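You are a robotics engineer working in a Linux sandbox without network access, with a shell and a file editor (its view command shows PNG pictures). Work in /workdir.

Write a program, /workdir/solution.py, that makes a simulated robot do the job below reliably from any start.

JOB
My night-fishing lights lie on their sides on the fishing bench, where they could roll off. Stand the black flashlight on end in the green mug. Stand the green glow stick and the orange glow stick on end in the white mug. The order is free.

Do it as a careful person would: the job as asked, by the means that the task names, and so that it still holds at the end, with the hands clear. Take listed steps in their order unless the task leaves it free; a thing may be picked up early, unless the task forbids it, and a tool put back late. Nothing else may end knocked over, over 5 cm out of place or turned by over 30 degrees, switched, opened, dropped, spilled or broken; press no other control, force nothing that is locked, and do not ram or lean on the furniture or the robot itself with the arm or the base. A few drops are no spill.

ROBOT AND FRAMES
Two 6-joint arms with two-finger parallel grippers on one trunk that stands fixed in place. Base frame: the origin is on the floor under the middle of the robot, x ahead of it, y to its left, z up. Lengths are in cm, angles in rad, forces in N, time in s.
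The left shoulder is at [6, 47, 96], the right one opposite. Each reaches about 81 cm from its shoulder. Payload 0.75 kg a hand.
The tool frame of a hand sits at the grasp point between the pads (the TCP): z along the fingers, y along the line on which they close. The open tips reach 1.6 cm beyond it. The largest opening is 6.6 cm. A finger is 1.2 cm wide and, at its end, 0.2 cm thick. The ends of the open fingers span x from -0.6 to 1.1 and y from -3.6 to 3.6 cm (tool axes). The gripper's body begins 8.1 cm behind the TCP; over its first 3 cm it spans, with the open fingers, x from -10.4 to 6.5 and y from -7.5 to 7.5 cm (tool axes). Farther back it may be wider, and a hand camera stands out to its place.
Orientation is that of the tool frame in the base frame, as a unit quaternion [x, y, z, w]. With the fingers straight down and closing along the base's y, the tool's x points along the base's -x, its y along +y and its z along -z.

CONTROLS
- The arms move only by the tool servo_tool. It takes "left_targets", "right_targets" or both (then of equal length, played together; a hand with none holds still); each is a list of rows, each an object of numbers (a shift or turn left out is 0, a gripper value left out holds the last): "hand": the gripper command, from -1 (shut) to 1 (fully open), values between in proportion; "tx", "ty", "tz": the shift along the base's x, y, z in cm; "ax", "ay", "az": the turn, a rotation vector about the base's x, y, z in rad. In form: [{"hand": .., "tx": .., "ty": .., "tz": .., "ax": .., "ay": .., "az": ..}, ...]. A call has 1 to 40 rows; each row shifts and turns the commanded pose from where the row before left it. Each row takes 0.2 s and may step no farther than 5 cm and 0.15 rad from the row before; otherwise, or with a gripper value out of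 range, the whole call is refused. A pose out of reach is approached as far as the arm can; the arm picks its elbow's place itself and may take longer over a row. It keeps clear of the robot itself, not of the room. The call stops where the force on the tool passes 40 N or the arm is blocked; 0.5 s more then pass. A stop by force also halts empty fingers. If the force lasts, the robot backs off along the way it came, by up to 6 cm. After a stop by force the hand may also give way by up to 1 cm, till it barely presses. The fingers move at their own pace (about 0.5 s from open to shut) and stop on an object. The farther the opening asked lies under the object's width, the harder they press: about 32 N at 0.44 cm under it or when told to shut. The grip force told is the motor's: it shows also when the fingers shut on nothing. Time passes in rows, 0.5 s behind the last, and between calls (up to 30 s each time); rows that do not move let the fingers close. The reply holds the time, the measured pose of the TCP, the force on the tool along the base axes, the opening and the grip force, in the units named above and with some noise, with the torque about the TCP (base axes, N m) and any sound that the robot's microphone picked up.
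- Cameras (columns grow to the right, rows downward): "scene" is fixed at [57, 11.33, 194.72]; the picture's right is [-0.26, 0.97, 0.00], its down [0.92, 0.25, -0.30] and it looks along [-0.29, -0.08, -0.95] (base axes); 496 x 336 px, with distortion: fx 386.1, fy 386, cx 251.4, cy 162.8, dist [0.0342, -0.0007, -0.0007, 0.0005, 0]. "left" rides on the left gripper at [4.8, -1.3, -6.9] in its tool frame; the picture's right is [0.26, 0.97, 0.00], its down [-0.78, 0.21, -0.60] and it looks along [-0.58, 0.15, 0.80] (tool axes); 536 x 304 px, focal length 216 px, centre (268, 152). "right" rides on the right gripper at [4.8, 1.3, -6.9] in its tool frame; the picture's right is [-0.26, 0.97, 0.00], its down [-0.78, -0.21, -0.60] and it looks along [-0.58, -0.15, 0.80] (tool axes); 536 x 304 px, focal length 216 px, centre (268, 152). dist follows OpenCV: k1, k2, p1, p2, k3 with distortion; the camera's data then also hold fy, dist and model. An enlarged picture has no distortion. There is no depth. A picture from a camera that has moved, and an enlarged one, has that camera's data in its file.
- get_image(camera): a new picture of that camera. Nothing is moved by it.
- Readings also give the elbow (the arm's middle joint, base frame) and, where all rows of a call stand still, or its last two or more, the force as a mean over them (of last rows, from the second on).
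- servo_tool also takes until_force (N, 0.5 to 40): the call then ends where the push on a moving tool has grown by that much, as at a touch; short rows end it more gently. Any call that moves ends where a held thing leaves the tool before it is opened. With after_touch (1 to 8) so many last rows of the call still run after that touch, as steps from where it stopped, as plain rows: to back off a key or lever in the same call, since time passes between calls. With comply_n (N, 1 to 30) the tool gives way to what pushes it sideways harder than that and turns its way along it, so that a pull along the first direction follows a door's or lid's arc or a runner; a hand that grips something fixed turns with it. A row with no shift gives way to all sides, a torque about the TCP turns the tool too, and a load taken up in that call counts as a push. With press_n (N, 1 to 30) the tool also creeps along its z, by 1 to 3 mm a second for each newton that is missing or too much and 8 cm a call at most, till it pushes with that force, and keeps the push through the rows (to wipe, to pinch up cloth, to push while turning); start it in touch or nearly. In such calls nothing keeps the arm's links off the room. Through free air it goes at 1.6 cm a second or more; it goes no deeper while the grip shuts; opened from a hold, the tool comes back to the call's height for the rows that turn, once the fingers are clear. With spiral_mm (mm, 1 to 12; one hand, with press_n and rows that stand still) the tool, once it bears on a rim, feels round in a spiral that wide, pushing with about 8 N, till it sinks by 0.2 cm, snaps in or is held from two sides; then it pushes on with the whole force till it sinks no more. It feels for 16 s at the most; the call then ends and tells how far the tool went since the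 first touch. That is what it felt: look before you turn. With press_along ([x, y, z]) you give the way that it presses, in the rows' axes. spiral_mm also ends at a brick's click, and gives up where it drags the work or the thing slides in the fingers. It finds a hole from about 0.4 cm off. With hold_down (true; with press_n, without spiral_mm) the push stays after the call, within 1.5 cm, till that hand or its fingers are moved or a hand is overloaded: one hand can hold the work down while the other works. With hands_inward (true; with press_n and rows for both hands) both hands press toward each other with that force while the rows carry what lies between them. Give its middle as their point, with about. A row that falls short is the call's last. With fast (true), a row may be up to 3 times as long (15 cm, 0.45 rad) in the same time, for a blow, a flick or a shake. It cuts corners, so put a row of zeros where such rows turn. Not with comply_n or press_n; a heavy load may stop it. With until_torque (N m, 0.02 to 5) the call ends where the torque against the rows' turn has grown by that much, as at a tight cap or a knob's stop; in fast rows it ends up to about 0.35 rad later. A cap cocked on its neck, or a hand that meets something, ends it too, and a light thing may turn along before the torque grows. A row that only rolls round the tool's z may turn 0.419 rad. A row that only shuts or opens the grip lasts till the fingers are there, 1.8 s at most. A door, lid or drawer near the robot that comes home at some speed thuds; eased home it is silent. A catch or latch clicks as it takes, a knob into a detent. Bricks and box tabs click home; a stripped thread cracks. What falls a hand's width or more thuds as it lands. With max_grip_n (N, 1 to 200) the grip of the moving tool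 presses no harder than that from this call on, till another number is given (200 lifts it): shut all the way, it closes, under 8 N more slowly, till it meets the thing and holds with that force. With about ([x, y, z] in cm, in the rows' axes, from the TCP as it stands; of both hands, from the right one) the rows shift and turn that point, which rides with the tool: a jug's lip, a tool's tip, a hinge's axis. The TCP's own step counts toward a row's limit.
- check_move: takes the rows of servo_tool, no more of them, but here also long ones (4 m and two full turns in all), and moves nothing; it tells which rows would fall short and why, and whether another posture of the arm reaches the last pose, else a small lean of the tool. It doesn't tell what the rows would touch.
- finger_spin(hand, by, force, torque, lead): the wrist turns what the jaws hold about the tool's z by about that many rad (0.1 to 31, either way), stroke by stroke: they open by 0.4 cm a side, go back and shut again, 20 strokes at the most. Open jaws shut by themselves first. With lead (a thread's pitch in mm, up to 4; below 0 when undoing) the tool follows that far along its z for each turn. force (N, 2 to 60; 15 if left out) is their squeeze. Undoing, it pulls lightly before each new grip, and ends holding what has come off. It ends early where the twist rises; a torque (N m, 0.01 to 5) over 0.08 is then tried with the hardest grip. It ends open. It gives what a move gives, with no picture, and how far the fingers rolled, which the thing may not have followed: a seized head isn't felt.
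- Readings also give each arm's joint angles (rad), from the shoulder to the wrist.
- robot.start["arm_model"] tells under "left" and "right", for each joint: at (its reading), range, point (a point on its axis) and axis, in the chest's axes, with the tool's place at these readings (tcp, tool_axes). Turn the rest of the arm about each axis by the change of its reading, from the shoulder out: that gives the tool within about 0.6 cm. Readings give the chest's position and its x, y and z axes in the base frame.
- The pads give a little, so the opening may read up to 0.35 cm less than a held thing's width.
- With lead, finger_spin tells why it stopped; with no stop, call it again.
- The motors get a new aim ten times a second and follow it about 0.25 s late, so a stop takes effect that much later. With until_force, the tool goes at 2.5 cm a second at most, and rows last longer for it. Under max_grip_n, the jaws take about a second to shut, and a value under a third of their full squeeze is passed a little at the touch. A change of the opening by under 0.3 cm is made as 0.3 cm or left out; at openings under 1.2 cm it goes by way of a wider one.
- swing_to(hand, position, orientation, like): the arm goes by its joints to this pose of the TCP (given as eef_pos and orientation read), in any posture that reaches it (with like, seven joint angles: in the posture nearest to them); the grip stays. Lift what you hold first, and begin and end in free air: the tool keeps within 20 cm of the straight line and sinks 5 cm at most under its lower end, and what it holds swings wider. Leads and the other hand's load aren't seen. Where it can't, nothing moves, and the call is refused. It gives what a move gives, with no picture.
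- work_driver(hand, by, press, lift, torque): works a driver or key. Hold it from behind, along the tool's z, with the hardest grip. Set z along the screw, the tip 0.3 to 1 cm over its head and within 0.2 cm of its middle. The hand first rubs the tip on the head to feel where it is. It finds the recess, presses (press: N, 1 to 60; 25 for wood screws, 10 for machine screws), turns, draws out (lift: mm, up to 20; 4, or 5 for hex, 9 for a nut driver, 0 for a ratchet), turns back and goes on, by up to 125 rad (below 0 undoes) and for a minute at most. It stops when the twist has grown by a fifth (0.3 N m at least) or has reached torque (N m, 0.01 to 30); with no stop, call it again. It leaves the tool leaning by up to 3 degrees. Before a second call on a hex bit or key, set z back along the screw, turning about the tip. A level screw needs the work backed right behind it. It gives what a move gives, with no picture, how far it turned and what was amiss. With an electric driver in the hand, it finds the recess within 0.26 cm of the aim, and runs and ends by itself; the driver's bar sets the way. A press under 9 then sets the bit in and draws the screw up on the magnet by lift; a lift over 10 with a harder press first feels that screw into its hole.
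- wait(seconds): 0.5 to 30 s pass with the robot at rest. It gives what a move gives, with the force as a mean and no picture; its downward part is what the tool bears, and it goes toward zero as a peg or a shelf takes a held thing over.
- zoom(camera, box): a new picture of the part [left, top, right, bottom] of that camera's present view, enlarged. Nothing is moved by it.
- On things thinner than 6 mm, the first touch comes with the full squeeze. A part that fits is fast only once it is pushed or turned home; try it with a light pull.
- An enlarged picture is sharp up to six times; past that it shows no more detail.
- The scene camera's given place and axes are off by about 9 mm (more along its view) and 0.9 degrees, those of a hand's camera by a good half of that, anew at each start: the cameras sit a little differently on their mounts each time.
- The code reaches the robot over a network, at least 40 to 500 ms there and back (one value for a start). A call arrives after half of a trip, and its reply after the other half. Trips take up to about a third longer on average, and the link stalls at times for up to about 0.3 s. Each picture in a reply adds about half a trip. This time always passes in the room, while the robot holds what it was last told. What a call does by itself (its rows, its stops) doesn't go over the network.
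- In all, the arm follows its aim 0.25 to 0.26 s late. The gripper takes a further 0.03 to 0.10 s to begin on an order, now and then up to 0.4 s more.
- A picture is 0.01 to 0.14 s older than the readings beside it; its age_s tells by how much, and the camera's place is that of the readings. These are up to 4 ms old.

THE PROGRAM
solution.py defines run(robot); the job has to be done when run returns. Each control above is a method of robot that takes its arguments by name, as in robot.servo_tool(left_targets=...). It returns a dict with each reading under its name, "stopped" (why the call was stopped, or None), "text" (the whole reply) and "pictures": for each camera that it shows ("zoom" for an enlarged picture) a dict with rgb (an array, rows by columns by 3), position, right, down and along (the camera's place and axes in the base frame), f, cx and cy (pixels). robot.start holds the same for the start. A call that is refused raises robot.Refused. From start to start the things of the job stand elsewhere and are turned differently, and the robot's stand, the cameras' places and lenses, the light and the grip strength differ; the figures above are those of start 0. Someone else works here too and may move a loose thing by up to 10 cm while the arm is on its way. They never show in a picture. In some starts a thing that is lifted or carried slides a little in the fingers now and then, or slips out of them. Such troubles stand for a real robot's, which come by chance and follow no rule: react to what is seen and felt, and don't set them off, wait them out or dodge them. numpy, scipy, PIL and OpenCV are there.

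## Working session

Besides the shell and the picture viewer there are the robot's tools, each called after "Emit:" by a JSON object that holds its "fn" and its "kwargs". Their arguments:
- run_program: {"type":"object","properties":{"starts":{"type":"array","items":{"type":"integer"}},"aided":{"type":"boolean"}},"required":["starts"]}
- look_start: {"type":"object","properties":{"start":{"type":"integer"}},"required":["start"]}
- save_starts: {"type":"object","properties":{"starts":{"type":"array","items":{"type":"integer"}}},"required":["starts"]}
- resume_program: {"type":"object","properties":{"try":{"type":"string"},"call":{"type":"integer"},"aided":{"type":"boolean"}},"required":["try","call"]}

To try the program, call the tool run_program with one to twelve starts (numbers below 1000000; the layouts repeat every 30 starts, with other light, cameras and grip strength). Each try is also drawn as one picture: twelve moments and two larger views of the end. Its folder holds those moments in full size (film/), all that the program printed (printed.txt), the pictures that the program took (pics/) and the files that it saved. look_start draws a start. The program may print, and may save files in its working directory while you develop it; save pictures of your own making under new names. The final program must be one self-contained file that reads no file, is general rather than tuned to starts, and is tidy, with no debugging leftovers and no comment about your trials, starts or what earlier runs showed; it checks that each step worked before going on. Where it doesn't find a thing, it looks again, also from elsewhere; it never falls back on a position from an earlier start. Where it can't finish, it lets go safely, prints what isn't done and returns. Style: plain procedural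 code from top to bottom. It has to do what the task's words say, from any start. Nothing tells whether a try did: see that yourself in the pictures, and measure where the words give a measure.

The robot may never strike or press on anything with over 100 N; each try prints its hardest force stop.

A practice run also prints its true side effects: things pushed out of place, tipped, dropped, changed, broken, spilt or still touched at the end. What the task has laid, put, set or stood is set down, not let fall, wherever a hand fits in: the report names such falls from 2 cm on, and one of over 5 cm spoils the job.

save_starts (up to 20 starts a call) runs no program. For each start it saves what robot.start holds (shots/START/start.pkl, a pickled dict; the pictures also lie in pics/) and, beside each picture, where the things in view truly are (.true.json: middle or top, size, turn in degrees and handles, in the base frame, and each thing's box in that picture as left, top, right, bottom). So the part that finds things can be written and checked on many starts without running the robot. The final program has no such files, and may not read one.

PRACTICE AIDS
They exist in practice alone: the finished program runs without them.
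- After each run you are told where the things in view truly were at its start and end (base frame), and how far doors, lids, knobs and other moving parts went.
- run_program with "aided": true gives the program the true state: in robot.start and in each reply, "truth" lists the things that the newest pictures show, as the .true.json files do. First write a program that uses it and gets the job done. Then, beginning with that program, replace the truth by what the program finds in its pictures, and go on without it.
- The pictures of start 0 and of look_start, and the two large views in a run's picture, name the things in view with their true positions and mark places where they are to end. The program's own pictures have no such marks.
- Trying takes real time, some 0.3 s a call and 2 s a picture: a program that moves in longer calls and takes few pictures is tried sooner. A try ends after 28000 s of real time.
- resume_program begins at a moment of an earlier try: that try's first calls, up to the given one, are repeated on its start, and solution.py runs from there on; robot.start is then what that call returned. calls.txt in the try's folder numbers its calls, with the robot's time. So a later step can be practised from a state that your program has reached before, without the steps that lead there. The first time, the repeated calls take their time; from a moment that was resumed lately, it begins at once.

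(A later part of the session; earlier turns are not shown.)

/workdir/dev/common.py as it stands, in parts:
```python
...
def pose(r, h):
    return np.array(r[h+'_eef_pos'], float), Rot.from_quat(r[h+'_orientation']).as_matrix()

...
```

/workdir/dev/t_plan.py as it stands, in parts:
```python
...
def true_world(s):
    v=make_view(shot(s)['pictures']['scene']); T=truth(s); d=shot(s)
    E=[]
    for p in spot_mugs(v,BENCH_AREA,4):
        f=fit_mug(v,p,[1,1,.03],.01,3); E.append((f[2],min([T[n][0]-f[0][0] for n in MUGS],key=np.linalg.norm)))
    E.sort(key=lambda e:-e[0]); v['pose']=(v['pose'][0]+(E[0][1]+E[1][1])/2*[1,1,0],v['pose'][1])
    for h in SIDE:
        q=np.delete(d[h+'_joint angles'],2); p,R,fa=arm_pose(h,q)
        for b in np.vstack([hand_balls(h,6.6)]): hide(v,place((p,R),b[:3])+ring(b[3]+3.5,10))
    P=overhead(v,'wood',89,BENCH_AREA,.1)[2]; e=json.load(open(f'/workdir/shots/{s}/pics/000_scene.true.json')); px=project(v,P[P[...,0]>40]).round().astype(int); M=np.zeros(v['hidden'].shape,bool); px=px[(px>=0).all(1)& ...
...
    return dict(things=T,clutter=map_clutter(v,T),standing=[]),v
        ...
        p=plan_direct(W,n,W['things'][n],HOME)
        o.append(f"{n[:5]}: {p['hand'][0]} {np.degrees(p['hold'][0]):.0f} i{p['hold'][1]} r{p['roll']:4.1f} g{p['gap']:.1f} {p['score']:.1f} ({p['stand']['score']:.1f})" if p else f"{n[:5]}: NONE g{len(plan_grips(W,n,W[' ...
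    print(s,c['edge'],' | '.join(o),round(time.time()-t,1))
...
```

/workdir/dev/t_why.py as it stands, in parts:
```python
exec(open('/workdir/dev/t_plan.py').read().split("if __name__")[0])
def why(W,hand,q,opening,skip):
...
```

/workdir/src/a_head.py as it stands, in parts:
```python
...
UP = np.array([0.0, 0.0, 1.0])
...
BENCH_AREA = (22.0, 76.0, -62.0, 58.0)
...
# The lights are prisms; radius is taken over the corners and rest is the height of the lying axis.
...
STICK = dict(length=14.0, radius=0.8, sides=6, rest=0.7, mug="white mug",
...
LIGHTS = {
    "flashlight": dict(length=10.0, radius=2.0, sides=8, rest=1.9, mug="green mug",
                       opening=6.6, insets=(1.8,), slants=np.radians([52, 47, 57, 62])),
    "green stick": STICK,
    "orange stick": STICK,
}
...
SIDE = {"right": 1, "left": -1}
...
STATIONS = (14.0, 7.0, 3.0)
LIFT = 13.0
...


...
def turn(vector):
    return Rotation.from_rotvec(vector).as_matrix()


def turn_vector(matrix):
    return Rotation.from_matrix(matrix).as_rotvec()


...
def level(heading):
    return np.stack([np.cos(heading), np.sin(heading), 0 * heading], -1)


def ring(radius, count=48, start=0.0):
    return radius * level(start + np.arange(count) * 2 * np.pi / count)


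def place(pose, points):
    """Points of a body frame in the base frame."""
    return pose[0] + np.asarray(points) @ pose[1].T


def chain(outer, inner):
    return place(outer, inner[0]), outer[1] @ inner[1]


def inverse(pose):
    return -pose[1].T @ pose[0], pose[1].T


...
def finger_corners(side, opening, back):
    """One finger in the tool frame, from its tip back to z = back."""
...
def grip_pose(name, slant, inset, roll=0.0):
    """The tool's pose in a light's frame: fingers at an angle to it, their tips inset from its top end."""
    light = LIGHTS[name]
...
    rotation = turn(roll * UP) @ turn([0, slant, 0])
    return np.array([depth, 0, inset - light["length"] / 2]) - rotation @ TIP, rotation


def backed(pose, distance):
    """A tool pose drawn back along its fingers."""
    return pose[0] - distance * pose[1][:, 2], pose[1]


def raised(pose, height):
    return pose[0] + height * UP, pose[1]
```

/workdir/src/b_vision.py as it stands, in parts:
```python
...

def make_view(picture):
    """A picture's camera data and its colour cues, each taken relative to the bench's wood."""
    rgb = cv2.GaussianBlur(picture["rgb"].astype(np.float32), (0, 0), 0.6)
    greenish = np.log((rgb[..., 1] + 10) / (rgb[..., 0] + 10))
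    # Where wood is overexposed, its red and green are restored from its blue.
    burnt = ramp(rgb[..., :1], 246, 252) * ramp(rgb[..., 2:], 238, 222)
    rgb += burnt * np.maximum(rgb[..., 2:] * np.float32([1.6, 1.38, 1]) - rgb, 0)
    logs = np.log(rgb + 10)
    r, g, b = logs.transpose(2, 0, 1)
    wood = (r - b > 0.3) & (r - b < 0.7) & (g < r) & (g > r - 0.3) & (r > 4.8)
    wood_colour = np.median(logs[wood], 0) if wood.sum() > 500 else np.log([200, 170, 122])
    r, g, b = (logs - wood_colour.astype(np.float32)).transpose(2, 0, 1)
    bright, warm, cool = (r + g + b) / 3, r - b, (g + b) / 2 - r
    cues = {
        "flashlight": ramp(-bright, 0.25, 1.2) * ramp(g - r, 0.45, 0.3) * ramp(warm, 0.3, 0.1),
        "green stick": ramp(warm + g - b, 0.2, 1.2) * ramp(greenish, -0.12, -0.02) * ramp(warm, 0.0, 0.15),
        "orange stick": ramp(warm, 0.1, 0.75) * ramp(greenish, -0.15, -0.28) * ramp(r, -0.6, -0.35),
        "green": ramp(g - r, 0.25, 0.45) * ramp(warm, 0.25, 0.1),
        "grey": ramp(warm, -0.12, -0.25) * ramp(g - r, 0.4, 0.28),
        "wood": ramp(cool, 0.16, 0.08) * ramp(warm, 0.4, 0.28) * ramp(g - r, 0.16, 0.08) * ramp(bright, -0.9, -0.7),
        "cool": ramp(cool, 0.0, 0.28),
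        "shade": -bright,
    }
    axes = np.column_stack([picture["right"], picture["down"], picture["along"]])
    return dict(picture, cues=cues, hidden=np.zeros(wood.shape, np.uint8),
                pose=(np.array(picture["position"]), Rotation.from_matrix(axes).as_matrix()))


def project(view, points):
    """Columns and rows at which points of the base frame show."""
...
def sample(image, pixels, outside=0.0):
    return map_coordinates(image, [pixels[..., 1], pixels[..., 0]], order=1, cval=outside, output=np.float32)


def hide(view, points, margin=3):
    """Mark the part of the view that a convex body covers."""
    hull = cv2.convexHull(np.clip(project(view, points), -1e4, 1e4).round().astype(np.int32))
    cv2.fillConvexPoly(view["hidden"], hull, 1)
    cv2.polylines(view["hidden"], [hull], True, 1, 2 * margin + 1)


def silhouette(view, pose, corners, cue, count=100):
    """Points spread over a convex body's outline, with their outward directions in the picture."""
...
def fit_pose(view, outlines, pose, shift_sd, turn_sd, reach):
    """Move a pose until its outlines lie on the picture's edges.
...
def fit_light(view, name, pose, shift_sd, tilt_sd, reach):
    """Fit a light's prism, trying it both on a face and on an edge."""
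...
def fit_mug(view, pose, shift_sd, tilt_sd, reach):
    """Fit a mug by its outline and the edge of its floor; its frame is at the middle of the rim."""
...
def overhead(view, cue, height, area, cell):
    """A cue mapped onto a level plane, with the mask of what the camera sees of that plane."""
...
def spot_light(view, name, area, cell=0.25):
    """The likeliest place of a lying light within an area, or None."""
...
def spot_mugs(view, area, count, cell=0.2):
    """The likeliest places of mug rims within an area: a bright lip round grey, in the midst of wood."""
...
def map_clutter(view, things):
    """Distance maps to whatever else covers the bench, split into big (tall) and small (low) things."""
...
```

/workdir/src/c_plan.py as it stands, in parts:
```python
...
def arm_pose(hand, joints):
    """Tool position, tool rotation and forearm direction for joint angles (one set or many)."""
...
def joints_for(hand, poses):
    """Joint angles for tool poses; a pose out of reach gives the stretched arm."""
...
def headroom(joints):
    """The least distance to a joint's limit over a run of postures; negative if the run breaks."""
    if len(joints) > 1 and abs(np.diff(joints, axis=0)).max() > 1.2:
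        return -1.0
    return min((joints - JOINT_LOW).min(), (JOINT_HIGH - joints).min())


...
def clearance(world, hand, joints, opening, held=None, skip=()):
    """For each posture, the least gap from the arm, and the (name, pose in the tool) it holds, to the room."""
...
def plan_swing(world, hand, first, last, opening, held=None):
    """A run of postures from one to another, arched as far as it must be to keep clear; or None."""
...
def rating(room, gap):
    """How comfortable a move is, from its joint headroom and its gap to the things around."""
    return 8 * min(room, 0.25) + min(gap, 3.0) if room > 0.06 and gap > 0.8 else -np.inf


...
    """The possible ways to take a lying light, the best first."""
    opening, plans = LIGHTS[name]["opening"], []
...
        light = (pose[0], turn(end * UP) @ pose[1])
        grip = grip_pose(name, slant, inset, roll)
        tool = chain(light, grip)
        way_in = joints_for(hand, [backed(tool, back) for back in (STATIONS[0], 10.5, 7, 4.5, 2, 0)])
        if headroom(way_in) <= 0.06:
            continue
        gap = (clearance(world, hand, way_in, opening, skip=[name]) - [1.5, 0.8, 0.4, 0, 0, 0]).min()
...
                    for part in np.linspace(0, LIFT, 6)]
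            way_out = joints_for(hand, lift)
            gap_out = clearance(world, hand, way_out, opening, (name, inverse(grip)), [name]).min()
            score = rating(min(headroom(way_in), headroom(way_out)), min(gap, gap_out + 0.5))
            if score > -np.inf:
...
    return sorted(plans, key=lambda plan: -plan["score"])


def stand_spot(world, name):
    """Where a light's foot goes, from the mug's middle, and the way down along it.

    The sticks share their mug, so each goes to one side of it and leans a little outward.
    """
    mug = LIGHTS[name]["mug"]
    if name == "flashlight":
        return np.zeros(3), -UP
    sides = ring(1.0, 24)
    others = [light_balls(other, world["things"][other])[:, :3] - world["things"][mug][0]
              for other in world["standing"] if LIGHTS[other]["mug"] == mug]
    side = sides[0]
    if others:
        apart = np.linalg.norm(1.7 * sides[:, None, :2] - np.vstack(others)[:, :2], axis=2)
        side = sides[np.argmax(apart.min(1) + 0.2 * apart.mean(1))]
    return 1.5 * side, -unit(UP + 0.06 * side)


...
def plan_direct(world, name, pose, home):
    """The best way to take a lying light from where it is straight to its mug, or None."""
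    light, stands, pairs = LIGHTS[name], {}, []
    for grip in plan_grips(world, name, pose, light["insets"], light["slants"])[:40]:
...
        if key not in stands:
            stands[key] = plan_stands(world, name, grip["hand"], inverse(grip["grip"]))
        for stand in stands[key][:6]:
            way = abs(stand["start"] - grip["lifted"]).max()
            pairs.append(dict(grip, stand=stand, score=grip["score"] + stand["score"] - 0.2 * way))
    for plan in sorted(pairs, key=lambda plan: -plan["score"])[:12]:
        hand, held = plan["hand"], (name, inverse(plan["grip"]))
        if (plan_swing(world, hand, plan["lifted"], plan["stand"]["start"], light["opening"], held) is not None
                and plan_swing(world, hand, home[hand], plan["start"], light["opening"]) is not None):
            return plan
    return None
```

```bash
cd /workdir; python - <<'E'
import re
a=open('src/a_head.py').read()
a=a.replace('''# They are approached with that opening and held at one of the slants (the best first),
# with the fingertips inset from the end that is to be the top.
STICK = dict(length=14.0, radius=0.8, sides=6, rest=0.7, mug="white mug",
             opening=4.6, inset=3.0, slants=np.radians([60, 53, 67, 46, 74, 80]))''','''# They are approached with that opening and held at one of the slants, with the fingertips
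# at one of the insets from the end that is to be the top (the best first).
STICK = dict(length=14.0, radius=0.8, sides=6, rest=0.7, mug="white mug",
             opening=4.0, insets=(3.0, 4.0, 1.8), slants=np.radians([60, 53, 67, 46, 74, 80]))''')
a=a.replace('opening=6.6, inset=1.8, slants','opening=6.6, insets=(1.8,), slants')
a=a.replace('''    depth = min(0.6, light["rest"] - 0.15 - 0.5 * np.cos(slant) - light["opening"] / 2 * abs(np.sin(roll)))''','''    depth = min(0.6, light["rest"] - 0.5 * abs(np.cos(slant)) - 1.3 * light["radius"] * abs(np.sin(roll)))''')
open('src/a_head.py','w').write(a)
c=open('src/c_plan.py').read()
old=c[c.index('def plan_grips'):c.index('def stand_spot')]
new='''def plan_grips(world, name, pose, insets, slants):
    """The possible ways to take a lying light, the best first."""
    opening, plans = LIGHTS[name]["opening"], []
    for hand, end, inset, slant, roll in itertools.product(SIDE, (0, np.pi), insets, slants, ROLLS):
        light = (pose[0], turn(end * UP) @ pose[1])
        grip = grip_pose(name, slant, inset, roll)
        tool = chain(light, grip)
        way_in = joints_for(hand, [backed(tool, back) for back in (STATIONS[0], 10.5, 7, 4.5, 2, 0)])
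        if headroom(way_in) <= 0.06:
            continue
        gap = (clearance(world, hand, way_in, opening, skip=[name]) - [1.5, 0.8, 0.4, 0, 0, 0]).min()
        cost = 0.15 * list(slants).index(slant) + 0.3 * insets.index(inset) + 6 * roll ** 2
        for draw_back in (0.0, 0.5, 1.0) if gap > 0.8 else ():
            lift = [raised(backed(tool, part * draw_back / tool[1][2, 2] * -1), part * (1 - draw_back))
                    for part in np.linspace(0, LIFT, 6)]
            way_out = joints_for(hand, lift)
            gap_out = clearance(world, hand, way_out, opening, (name, inverse(grip)), [name]).min()
            score = rating(min(headroom(way_in), headroom(way_out)), min(gap, gap_out + 0.5))
            if score > -np.inf:
                plans.append(dict(name=name, hand=hand, light=light, grip=grip, hold=(slant, inset), roll=roll, start=way_in[0],
                                  lift=lift[-1][0] - tool[0], lifted=way_out[-1], gap=gap, score=score - cost - 0.8 * draw_back))
    return sorted(plans, key=lambda plan: -plan["score"])


'''
c=c.replace(old,new)
c=c.replace('''light["inset"], light["slants"]):
        key = grip["hand"], grip["slant"]''','''light["insets"], light["slants"])[:40]:
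        key = grip["hand"], grip["hold"]''')
c=c.replace("-1), part","-1), part")
open('src/c_plan.py','w').write(c)
a=open('src/a_head.py').read()
a=a.replace("LIFT = 13.0\n","LIFT = 13.0\n# Sideways leans of the hand, which keep its wide body off a mug beside the light.\nROLLS = (0.0, -0.2, 0.2, -0.4, 0.4)\n")
open('src/a_head.py','w').write(a)
t=open('dev/t_plan.py').read()
t=t.replace("{np.degrees(p['slant']):.0f} {p['score']:.1f}","{np.degrees(p['hold'][0]):.0f} i{p['hold'][1]} r{p['roll']:4.1f} g{p['gap']:.1f} {p['score']:.1f}").replace("LIGHTS[n]['inset']","LIGHTS[n]['insets']")
t=t.replace("v['cues']['wood'][v['hidden']>0]=1; v['hidden'][:]=0","""P=overhead(v,'wood',89,BENCH_AREA,.1)[2]; e=json.load(open(f'/workdir/shots/{s}/pics/000_scene.true.json')); px=project(v,P[P[...,0]>40]).round().astype(int); M=np.zeros(v['hidden'].shape,bool); px=px[(px>=0).all(1)&(px[:,0]<M.shape[1])&(px[:,1]<M.shape[0])]; M[px[:,1],px[:,0]]=1
    v['cues']['wood'][(v['hidden']>0)&M]=1; v['hidden'][M]=0""")
open('dev/t_plan.py','w').write(t)
E
python dev/t_plan.py
```

```text
0 35.5 flash: NONE g0     | green: r 67 i3.0 r-0.2 g1.7 7.2 (4.4) | orang: l 60 i3.0 r 0.0 g2.0 8.2 (4.4) 1.1
1 30.5 flash: NONE g0     | green: r 60 i3.0 r-0.4 g1.0 6.1 (4.4) | orang: l 60 i3.0 r 0.0 g1.7 7.9 (4.4) 1.2
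2 35.5 flash: r 62 i1.8 r 0.0 g2.9 7.9 (4.2) | green: r 67 i3.0 r-0.2 g1.7 7.2 (4.4) | orang: l 60 i3.0 r 0.0 g2.0 8.2 (4.4) 1.1
3 30.5 flash: NONE g0     | green: NONE g0     | orang: NONE g0     0.5
4 35.0 flash: NONE g0     | green: r 74 i3.0 r 0.0 g2.3 7.8 (4.4) | orang: l 60 i3.0 r 0.0 g2.0 8.1 (4.4) 1.1
5 28.5 flash: NONE g0     | green: r 67 i3.0 r 0.0 g2.2 7.7 (4.4) | orang: l 60 i3.0 r 0.0 g2.0 8.2 (4.4) 1.5
6 35.5 flash: NONE g0     | green: r 80 i3.0 r 0.0 g2.4 7.8 (4.4) | orang: l 60 i3.0 r 0.2 g1.3 7.2 (4.4) 1.2
7 35.5 flash: r 52 i1.8 r-0.2 g2.0 7.6 (4.2) | green: l 60 i4.0 r 0.0 g2.0 7.5 (4.4) | orang: l 60 i3.0 r 0.0 g2.0 8.2 (4.4) 1.6
8 40.5 flash: r 62 i1.8 r 0.0 g3.2 8.3 (4.2) | green: NONE g42     | orang: l 60 i3.0 r 0.0 g2.0 8.2 (4.4) 1.1
9 30.0 flash: NONE g0     | green: l 60 i3.0 r-0.2 g1.6 7.5 (4.4) | orang: NONE g0     1.1
10 29.5 flash: NONE g0     | green: NONE g0     | orang: NONE g0     0.5
11 36.0 flash: r 62 i1.8 r 0.0 g3.2 8.3 (4.2) | green: r 60 i3.0 r-0.2 g1.6 7.5 (4.4) | orang: l 67 i3.0 r-0.2 g1.7 7.4 (4.4) 1.3
12 35.5 flash: NONE g0     | green: r 60 i3.0 r 0.4 g1.0 6.2 (4.4) | orang: l 67 i4.0 r 0.0 g1.2 6.7 (4.4) 1.2
13 30.5 flash: NONE g0     | green: NONE g0     | orang: l 67 i3.0 r 0.0 g2.2 8.0 (4.4) 0.9
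14 30.5 flash: r 52 i1.8 r 0.2 g1.1 6.4 (4.2) | green: l 60 i3.0 r-0.2 g1.6 7.5 (4.4) | orang: l 60 i3.0 r 0.0 g2.0 8.2 (4.4) 1.8
15 40.5 flash: r 52 i1.8 r 0.0 g1.7 7.6 (4.2) | green: NONE g163     | orang: l 60 i3.0 r 0.0 g2.0 8.2 (4.4) 1.3
16 40.5 flash: r 52 i1.8 r 0.0 g2.9 8.6 (4.2) | green: l 53 i3.0 r 0.0 g1.8 7.1 (4.4) | orang: l 60 i3.0 r-0.2 g1.1 7.1 (4.4) 1.5
17 40.5 flash: r 57 i1.8 r 0.0 g3.1 8.6 (4.2) | green: r 74 i3.0 r-0.2 g1.9 7.2 (4.4) | orang: l 60 i3.0 r-0.2 g1.4 7.2 (4.4) 1.2
18 35.5 flash: r 52 i1.8 r 0.0 g2.9 8.8 (4.2) | green: l 60 i3.0 r 0.0 g2.0 8.2 (4.4) | orang: l 60 i3.0 r 0.0 g2.0 8.0 (4.4) 1.9
19 30.5 flash: r 52 i1.8 r 0.0 g1.2 7.1 (4.2) | green: NONE g0     | orang: NONE g0     0.6
20 35.0 flash: NONE g0     | green: NONE g0     | orang: l 80 i4.0 r-0.2 g0.8 5.1 (3.9) 0.4
21 35.5 flash: r 62 i1.8 r 0.0 g2.1 7.6 (4.2) | green: r 60 i3.0 r 0.0 g2.0 8.2 (4.4) | orang: l 80 i3.0 r 0.0 g2.4 7.8 (4.4) 1.5
22 40.5 flash: r 52 i1.8 r 0.0 g2.9 8.8 (4.2) | green: r 60 i3.0 r 0.2 g1.6 7.5 (4.4) | orang: l 74 i3.0 r-0.2 g1.9 7.1 (4.4) 1.2
23 30.5 flash: NONE g0     | green: r 60 i3.0 r 0.0 g2.0 8.2 (4.4) | orang: l 60 i3.0 r-0.2 g1.6 7.5 (4.4) 1.5
24 36.0 flash: r 62 i1.8 r 0.0 g3.2 8.4 (4.2) | green: l 60 i3.0 r 0.2 g1.6 7.4 (4.4) | orang: l 60 i3.0 r-0.2 g1.2 7.1 (4.4) 1.3
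25 35.5 flash: r 62 i1.8 r 0.0 g3.2 8.3 (4.2) | green: r 60 i3.0 r 0.2 g1.6 7.5 (4.4) | orang: l 60 i3.0 r 0.0 g2.0 8.2 (4.4) 1.5
26 35.5 flash: r 57 i1.8 r 0.0 g2.9 8.4 (4.2) | green: r 67 i3.0 r-0.2 g1.7 7.4 (4.4) | orang: l 60 i3.0 r 0.2 g1.6 7.5 (4.4) 1.7
27 35.5 flash: r 52 i1.8 r 0.0 g1.1 6.9 (4.2) | green: r 80 i3.0 r 0.2 g1.4 6.2 (4.4) | orang: NONE g0     0.6
28 35.5 flash: r 52 i1.8 r 0.0 g1.9 6.7 (4.2) | green: r 67 i3.0 r 0.0 g1.5 7.4 (4.4) | orang: l 60 i3.0 r 0.0 g2.0 8.1 (4.4) 1.3
29 40.5 flash: r 62 i1.8 r 0.0 g3.2 8.5 (4.2) | green: r 60 i3.0 r 0.0 g1.9 8.0 (4.4) | orang: l 60 i3.0 r 0.0 g2.0 8.2 (4.4) 1.4
```

```bash
cd /workdir; cat dev/t_finger.py; cat dev/exp3.py; ls runs runs/005* ; python - <<'E'
import json,glob,collections
R=collections.defaultdict(list)
for s in range(30):
    for t in json.load(open(f'/workdir/shots/{s}/pics/000_scene.true.json'))['things']:
        R[t['name']].append(t)
import numpy as np
for n,v in R.items():
    c=np.array([t.get('centre',t.get('top')) for t in v]); print(n,len(v),c.min(0),c.max(0),v[0].get('size'))
E
```

```text
import sys; exec(open('/workdir/dev/load.py').read())
from scipy.optimize import least_squares
def corners(P,side,w,back=-2.5):
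    o=[]
    for z in (1.6,back):
        d=1.6-z
        for x in (P[0]-P[1]*d,P[2]+P[3]*d):
            for y in (P[4]+P[5]*d,P[6]+P[7]*d): o.append([x,side*(w/2+y),z])
    return np.array(o)
P=np.array([-.55,.3,.55,.3,.1,.06,.3,.42])
def outl(v,at,P,w):
    o=[]
    for s in(-1,1):
        p,n,c=silhouette(v,at,corners(P,s,w),'flashlight',120); k=p[:,2]>-2.2; o.append((p[k],n[k],c))
    return o
D=[]
for s in range(40):
    d=shot(s)
    for h in('left','right'):
        D.append((make_view(d['pictures'][h]),(np.array(d[h+'_eef_pos']),Rotation.from_quat(d[h+'_orientation']).as_matrix()),6.6,(s,h)))
for it in range(4):
    G=[];Q=[]
    for v,T,w,tag in D:
        f=fit_pose(v,lambda at:outl(v,at,P,w),T,0.6,0.01,28); Q.append(f[2])
        if f[2]<0.55: continue
        pts=[];
        for s,part in zip((-1,1),outl(v,f[0],P,w)):
            off,st,vis=find_edges(v,f[0],part,3); px=project(v,place(f[0],part[0]))+off[:,None]*part[1]
            pts.append(px[st>.6])
        G.append((v,T,w,f[0],pts))
    print(it,len(G),np.percentile(Q,[5,25,50,75]))
    def dist(v,at,P,w,pts):
        o=[]
        for s,px in zip((-1,1),pts):
            uv=project(v,place(at,corners(P,s,w,-4))); uv=uv[cv2.convexHull(uv.astype(np.float32),returnPoints=False).ravel()]
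            e=np.roll(uv,-1,0)-uv; n=unit(e[:,::-1]*[1,-1]); o.append((px@n.T-(uv*n).sum(1)).max(1))
        return np.concatenate(o)
    def res(z):
        o=[(z[:8]-[-.55,.3,.55,.3,.1,.06,.3,.42])/.2]
        for i,(v,T,w,at,pts) in enumerate(G):
            x=z[8+6*i:14+6*i]; o+= [x[:3]/.4*2,x[3:]/.008*2,dist(v,chain(T,(x[:3],turn(x[3:]))),z[:8],w,pts)*.5]
        return np.concatenate(o)
    z=np.r_[P,np.concatenate([np.r_[chain(inverse(T),at)[0],turn_vector(chain(inverse(T),at)[1])] for v,T,w,at,pts in G])]
    from scipy.sparse import lil_matrix
    S=lil_matrix((len(res(z)),len(z))); S[:,:8]=1; k=8
    for i,g in enumerate(G): m=6+sum(map(len,g[4])); S[k:k+m,8+6*i:14+6*i]=1; k+=m
    r=least_squares(res,z,jac_sparsity=S,loss='soft_l1',x_scale='jac',max_nfev=25); P=r.x[:8]; X=r.x[8:].reshape(-1,6)
    np.set_printoptions(precision=3); print(P,'mean',X.mean(0),'sd',X.std(0),'rms',np.median(abs(r.fun))*2)
print([(D[i][3],round(Q[i],2)) for i in np.argsort(Q)[:12]])
LOG=[]
def run(robot):
    st = {'r': robot.start}
    cmd={h:pose(robot.start,h) for h in SIDE}
    def send(h,rows,**k):
        for i in range(0,len(rows),40):
            st['r']=robot.servo_tool(**{h+'_targets':rows[i:i+40]},**k)
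        p,R=cmd[h]
        for w in rows:
            p=p+[w.get(k,0) for k in('tx','ty','tz')]; R=Rot.from_rotvec([w.get(k,0) for k in('ax','ay','az')]).as_matrix()@R
        cmd[h]=(p,R); LOG.append(('move',h,cmd[h],st['r']))
    def err(h,p,R):
        p1,R1=pose(st['r'],h); qc=ik(h,*cmd[h])
        print('  err',np.round(p1-p,2),np.round(np.degrees(Rot.from_matrix(R1@R.T).as_rotvec()),1),'lag',np.round(1000*(qc-joints(st['r'],h))).astype(int) if qc is not None else None,st['r']['stopped'] or '')
    def swing(h,p,R):
        q0=joints(st['r'],h); q1=ik(h,np.array(p,float),R); print(h,p,np.round(q1,2))
        n=int(np.ceil(np.abs(q1-q0).max()/0.1))+1
        P=[fk(h,q0+(q1-q0)*t) for t in np.linspace(0,1,n+1)]
        send(h,sum([rows_between(*a,*b,step=4.5,turn=.14) for a,b in zip(P,P[1:])],[])); err(h,p,R)
    def line(h,p,R,n=1):
        for _ in range(n):
            send(h,rows_between(*pose(st['r'],h),np.array(p,float),R,step=1.5)); err(h,p,R)
    def pic(h): LOG.append(('img',h,st['r'],robot.get_image(camera=h)))
    T=robot.start['truth']
    swing('right',[36,-28,114],tool(0.6,0.3)); line('right',[36,-28,114],tool(0.6,0.3),4); pic('right')
    line('right',[36,-28,106],tool(0.6,0.3),1); line('right',[36,-28,103],tool(0.6,0.3),4); pic('right')
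    swing('right',[38,-34,104],tool(1.7,0.1)); line('right',[38,-34,104],tool(1.7,0.1),4); pic('right')
    swing('right',[39,-33,100],tool(1.7,0.7)); pic('right')
    line('right',[39,-32,96],tool(1.7,0.7),4); pic('right')
    line('right',[39,-32,114],tool(1.7,0.7))
    for az,th in ((1.2,.8),(1.0,1.05),(1.4,1.05)):
        swing('right',[49,-27,112],tool(az,th,True)); line('right',[49,-27,112],tool(az,th,True),4); pic('right')
    swing('right',[44,2,114],tool(1.35,1.0,True)); line('right',[44,2,114],tool(1.35,1.0,True),3); pic('right')
    swing('right',[30,-45,114],tool(0,0.5))
    swing('left',[38,20,106],tool(-0.3,0.2)); line('left',[38,20,106],tool(-0.3,0.2),3); pic('left')
    swing('left',[35,18,97],tool(-0.26,0.5)); line('left',[35,18,97],tool(-0.26,0.5),3); pic('left')
    line('left',[35,18,114],tool(-0.26,0.5))
    swing('left',[46,6,114],tool(-1.3,1.0,True)); line('left',[46,6,114],tool(-1.3,1.0,True),3); pic('left')
    pickle.dump(LOG, open('log.pkl','wb'))
runs:
003_start0
004_start23
005_start0

runs/005_start0:
calls.txt
film
film.png
log.pkl
pics
printed.txt
solution.py
flashlight 30 [ 32.3 -43.3  90. ] [ 51.9 -14.9  90. ] [10.0, 4.0, 4.0]
mug 60 [ 37.5 -31.8  92.7] [57.4 24.8 92.7] [11.6, 7.8, 9.5]
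glow stick 60 [ 34.  -21.9  88.7] [56.3 38.8 88.7] [14.0, 1.6, 1.4]
aerator switch 27 [44.4 32.5 98.5] [54.4 52.5 98.5] None
minnow pail 18 [58.1 32.  96. ] [68.1 37.  96. ] [20.0, 23.2, 16.0]
ice maker start button 27 [ 57.1 -26.   94. ] [67.1 -6.  94. ] None
morel mushroom 85 [ 42.2 -51.9  89.3] [ 63.3 -21.8  89.3] [8.5, 3.2, 2.7]
ice maker lid 16 [ 67.7 -19.8 109.4] [ 72.7   0.2 109.4] None
ice maker 3 [ 68.  -19.8  98.2] [ 68.  -14.8  98.2] [30.5, 20.0, 20.5]
dehydrator door 2 [ 57.  -75.4 103.2] [ 62.  -55.4 103.2] None
```

```bash
cd /workdir
cat > src/d_motion.py <<'E'

# ---------------------------------------------------------------- moving the arms

def read_pose(reply, hand):
    return np.array(reply[f"{hand}_eef_pos"], float), Rotation.from_quat(reply[f"{hand}_orientation"]).as_matrix()


def make_arm(robot, hand):
    """An arm's state: its readings, its camera's mount and what is known of its errors.

    twist turns the tool frame as read into the true one; lead is how far each joint's command is ahead.
    """
    pose = read_pose(robot.start, hand)
    mount = chain(inverse(pose), camera_pose(robot.start["pictures"][hand]))
    return dict(hand=hand, read=pose, width=robot.start[f"{hand}_width"], given_mount=mount, mount=mount,
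                twist=np.eye(3), lead=np.zeros(6))


def tool_pose(arm):
    return arm["read"][0], arm["read"][1] @ arm["twist"]


def posture(arm):
    return joints_for(arm["hand"], [tool_pose(arm)])[0]


def park_pose(hand):
    return np.array([30.0, -47.0 * SIDE[hand], 116.0]), np.diag([-1.0, 1.0, -1.0])


def steps_between(first, last, step):
    """Equal shifts and turns that lead from one pose to another."""
    shift, swing = last[0] - first[0], turn_vector(last[1] @ first[1].T)
    count = int(max(np.linalg.norm(shift) / step, np.linalg.norm(swing) / 0.13)) + 1
    return [(shift / count, swing / count)] * count


def send(robot, arm, rows, **options):
    """Play rows on an arm; tells whether they ran to their end."""
    for first in range(0, len(rows), 40):
        reply = robot.servo_tool(**{f"{arm['hand']}_targets": rows[first:first + 40]}, **options)
        arm.update(read=read_pose(reply, arm["hand"]), width=reply[f"{arm['hand']}_width"])
        if reply["stopped"]:
            arm["lead"] = np.zeros(6)
            return False
    return True


def follow(robot, arm, poses, step=2.5, **options):
    """Lead the tool along straight lines through poses, taking up each joint's play where it turns back."""
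    path = [arm["read"]]
    for position, rotation in poses:
        for shift, swing in steps_between(path[-1], (position, rotation @ arm["twist"].T), step):
            path.append((path[-1][0] + shift, turn(swing) @ path[-1][1]))
    joints, leads = joints_for(arm["hand"], path), [arm["lead"]]
    for change in np.diff(joints, axis=0):
        leads.append(np.clip(leads[-1] + 8 * change, -JOINT_PLAY, JOINT_PLAY))
    arm["lead"] = leads[-1]
    aims = list(zip(*arm_pose(arm["hand"], joints + leads - leads[0])[:2]))
    rows = [dict(zip(("tx", "ty", "tz", "ax", "ay", "az"), np.concatenate(row).tolist()))
            for first, last in zip(aims, aims[1:]) for row in steps_between(first, last, step + 0.5)]
    return send(robot, arm, rows, **options)


def go_to(robot, arm, pose, tolerance=0.25, step=1.0, **options):
    """Go straight to a pose and correct what is left over; tells whether the tool got there."""
    for _ in range(3):
        if not follow(robot, arm, [pose], step, **options):
            return False
        if np.linalg.norm(pose[0] - arm["read"][0]) < tolerance:
            break
    return np.linalg.norm(pose[0] - arm["read"][0]) < tolerance + 0.8


def swing(robot, world, arm, goal, held=None):
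    """Take the arm through free air to a posture."""
    joints = plan_swing(world, arm["hand"], posture(arm), goal, arm["width"], held)
    return joints is not None and follow(robot, arm, list(zip(*arm_pose(arm["hand"], joints[1:])[:2])))


def set_fingers(robot, arm, opening):
    send(robot, arm, [{"hand": float(np.clip(2 * opening / FULL_OPENING - 1, -1, 1))}])
E
cat > src/e_survey.py <<'E'

# ---------------------------------------------------------------- finding the things

def scene_view(robot, world, box=None):
    if box is None:
        view = make_view(robot.get_image(camera="scene")["pictures"]["scene"])
    else:
        view = make_view(robot.zoom(camera="scene", box=box)["pictures"]["zoom"])
    view["pose"] = view["pose"][0] + world["scene_shift"], view["pose"][1]
    return view


def hand_view(robot, arm):
    """A picture from a hand's camera, with the fingers masked."""
    view = make_view(robot.get_image(camera=arm["hand"])["pictures"][arm["hand"]])
    arm["read"] = chain(view["pose"], inverse(arm["given_mount"]))
    if "mount_fit" not in arm or arm["mount_fit"] < 0.85 and arm["width"] > FULL_OPENING - 0.1:
        calibrate_mount(view, arm)
    view["pose"] = chain(tool_pose(arm), arm["mount"])
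    for side in (-1, 1):
        hide(view, place(tool_pose(arm), finger_corners(side, arm["width"], -4.5)), margin=4)
    return view


def calibrate_mount(view, arm):
    """Find how the camera truly sits on the hand from where the fingers show."""
    def outlines(at):
        parts = [silhouette(view, at, finger_corners(side, arm["width"], -2.5), "flashlight", 120) for side in (-1, 1)]
        return [(points[points[:, 2] > -2.2], outward[points[:, 2] > -2.2], cue) for points, outward, cue in parts]

    tool, _, quality = fit_pose(view, outlines, arm["read"], 0.6, 0.01, 28)
    if quality > arm.setdefault("mount_fit", 0.5):
        arm.update(mount=chain(inverse(tool), view["pose"]), mount_fit=quality)


def level_by_mug(arm, view, mug):
    """Correct the arm's twist, and the view with it, so that a fitted mug stands upright; gives that mug."""
    fix = turn(np.cross(mug[1][:, 2], UP))
    position, rotation = tool_pose(arm)
    arm["twist"] = arm["read"][1].T @ fix @ rotation
    view["pose"] = chain(tool_pose(arm), arm["mount"])
    return position + fix @ (mug[0] - position), fix @ mug[1]


def around(point, reach):
    return point[0] - reach, point[0] + reach, point[1] - reach, point[1] + reach


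def inspect_mug(robot, world, view, mug):
    """Enlarge a mug; gives the enlarged view, the mug's pose with x toward its handle, and how green it is."""
    height, width = view["hidden"].shape
    half = np.array([width, height]) / 8
    middle = np.clip(project(view, mug[0] - 3 * UP), half, [width, height] - half)
    close = scene_view(robot, world, np.r_[middle - half, middle + half].round().astype(int).tolist())
    centre = fit_mug(close, mug, [1, 1, 0.03], 0.01, 6)[0][0]
    hide(close, centre + np.vstack([ring(MUG_RADIUS), ring(MUG_RADIUS) - UP * (MUG_RIM - BENCH)]))
    headings = np.arange(72) * np.pi / 36
    pixels = project(close, centre - 1.5 * UP + np.arange(4.5, 7.4, 0.2)[:, None, None] * level(headings))
    seen = sample(close["hidden"], pixels, 1.0) == 0
    cover = (sample(close["cues"]["cool"], pixels) * seen).sum(0) / (seen.sum(0) + 1)
    score = sum(weight * np.roll(cover, by) for by, weight in ((-5, -1), (-1, 0.5), (0, 1), (1, 0.5), (5, -1)))
    close["hidden"][:] = 0
    near = overhead(close, "green", MUG_RIM - 2, around(centre, 8), 0.2)
    green = near[0][np.linalg.norm((near[2] - centre)[..., :2], axis=2) < 8].mean()
    return close, (centre, turn(headings[np.argmax(score)] * UP)), green


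def find_mugs(robot, world, view):
    """Find both mugs and tell them apart; gives an enlarged view of each, or None."""
    fits = sorted((fit_mug(view, pose, [1, 1, 0.03], 0.01, 3) for pose in spot_mugs(view, BENCH_AREA, 4)),
                  key=lambda fit: -fit[2])
    mugs = sorted((inspect_mug(robot, world, view, fit[0]) for fit in fits[:2]), key=lambda mug: -mug[2])
    if len(mugs) < 2:
        return None
    world["things"].update({name: mug[1] for name, mug in zip(MUGS, mugs)})
    return {name: mug[0] for name, mug in zip(MUGS, mugs)}


def survey(robot, world):
    """Map the bench from the scene camera."""
    view = scene_view(robot, world)
    close = find_mugs(robot, world, view)
    if close is None:
        return False
    for name in LIGHTS:
        pose = spot_light(view, name, BENCH_AREA)
        if pose is not None:
            pose, _, quality = fit_light(view, name, pose, [1, 1, 0.03], 0.03, 3)
            world["things"][name] = pose
    world["clutter"] = map_clutter(view, world["things"])
    return True


def calibrate_scene(robot, world, arm, name):
    """Look at a mug from above with a hand and shift the scene camera so that both agree."""
    centre = world["things"][name][0]
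    above = np.array([min(centre[0] - 4, 47), centre[1], MUG_RIM + 9]), park_pose(arm["hand"])[1]
    if not swing(robot, world, arm, joints_for(arm["hand"], [above])[0]):
        return False
    view = hand_view(robot, arm)
    fits = [fit_mug(view, pose, [1, 1, 0.5], 0.06, 8) for pose in spot_mugs(view, around(centre, 12), 2)]
    if not fits:
        return False
    mug, _, quality = max(fits, key=lambda fit: fit[2])
    world["scene_shift"] = world["scene_shift"] + (level_by_mug(arm, view, mug)[0] - centre) * [1, 1, 0]
    return True
E
python - <<'E'
b=open('/workdir/src/b_vision.py').read()
b=b.replace('''    axes = np.column_stack([picture["right"], picture["down"], picture["along"]])
    return dict(picture, cues=cues, hidden=np.zeros(wood.shape, np.uint8),
                pose=(np.array(picture["position"]), Rotation.from_matrix(axes).as_matrix()))
''','''    return dict(picture, cues=cues, hidden=np.zeros(wood.shape, np.uint8), pose=camera_pose(picture))
''')
b=b.replace('''def make_view(picture):''','''def camera_pose(picture):
    axes = np.column_stack([picture["right"], picture["down"], picture["along"]])
    return np.array(picture["position"], float), Rotation.from_matrix(axes).as_matrix()


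def make_view(picture):''')
open('/workdir/src/b_vision.py','w').write(b)
E
cat > dev/wrap.py <<'E'

# ======== dev logger
import pickle, time as _time
np.set_printoptions(precision=2, suppress=True, linewidth=200)
_run, _LOG = run, []
class _R:
    def __init__(s, robot): s.r, s.start, s.Refused = robot, robot.start, robot.Refused
    def __getattr__(s, name):
        def call(**k):
            out = getattr(s.r, name)(**k); _LOG.append((name, k, out))
            if out.get("stopped"): print("   STOPPED", out["stopped"])
            return out
        return call
def run(robot):
    _LOG.append(("start", {}, robot.start)); t = _time.time()
    try: _run(_R(robot))
    finally:
        pickle.dump(_LOG, open("log.pkl", "wb")); print("real time", round(_time.time() - t), "cpu", round(_time.process_time()))
E
cat > dev/exp4.py <<'E'

def run(robot):
    arms = {hand: make_arm(robot, hand) for hand in SIDE}
    world = dict(things={}, standing=[], scene_shift=np.zeros(3))
    for hand, arm in arms.items():
        follow(robot, arm, [park_pose(hand)], 4)
    survey(robot, world)
    for hand, name in zip(SIDE, MUGS):
        w = dict(world)
        print(hand, calibrate_scene(robot, w, arms[hand], name), w["scene_shift"], np.degrees(turn_vector(arms[hand]["twist"])), arms[hand].get("mount_fit"))
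        arms[hand]["twist"] = np.eye(3)
        swing(robot, world, arms[hand], joints_for(hand, [park_pose(hand)])[0])
E
cat src/*.py dev/exp4.py dev/wrap.py > solution.py; python -c "import solution"
```

```text
(no output)
```

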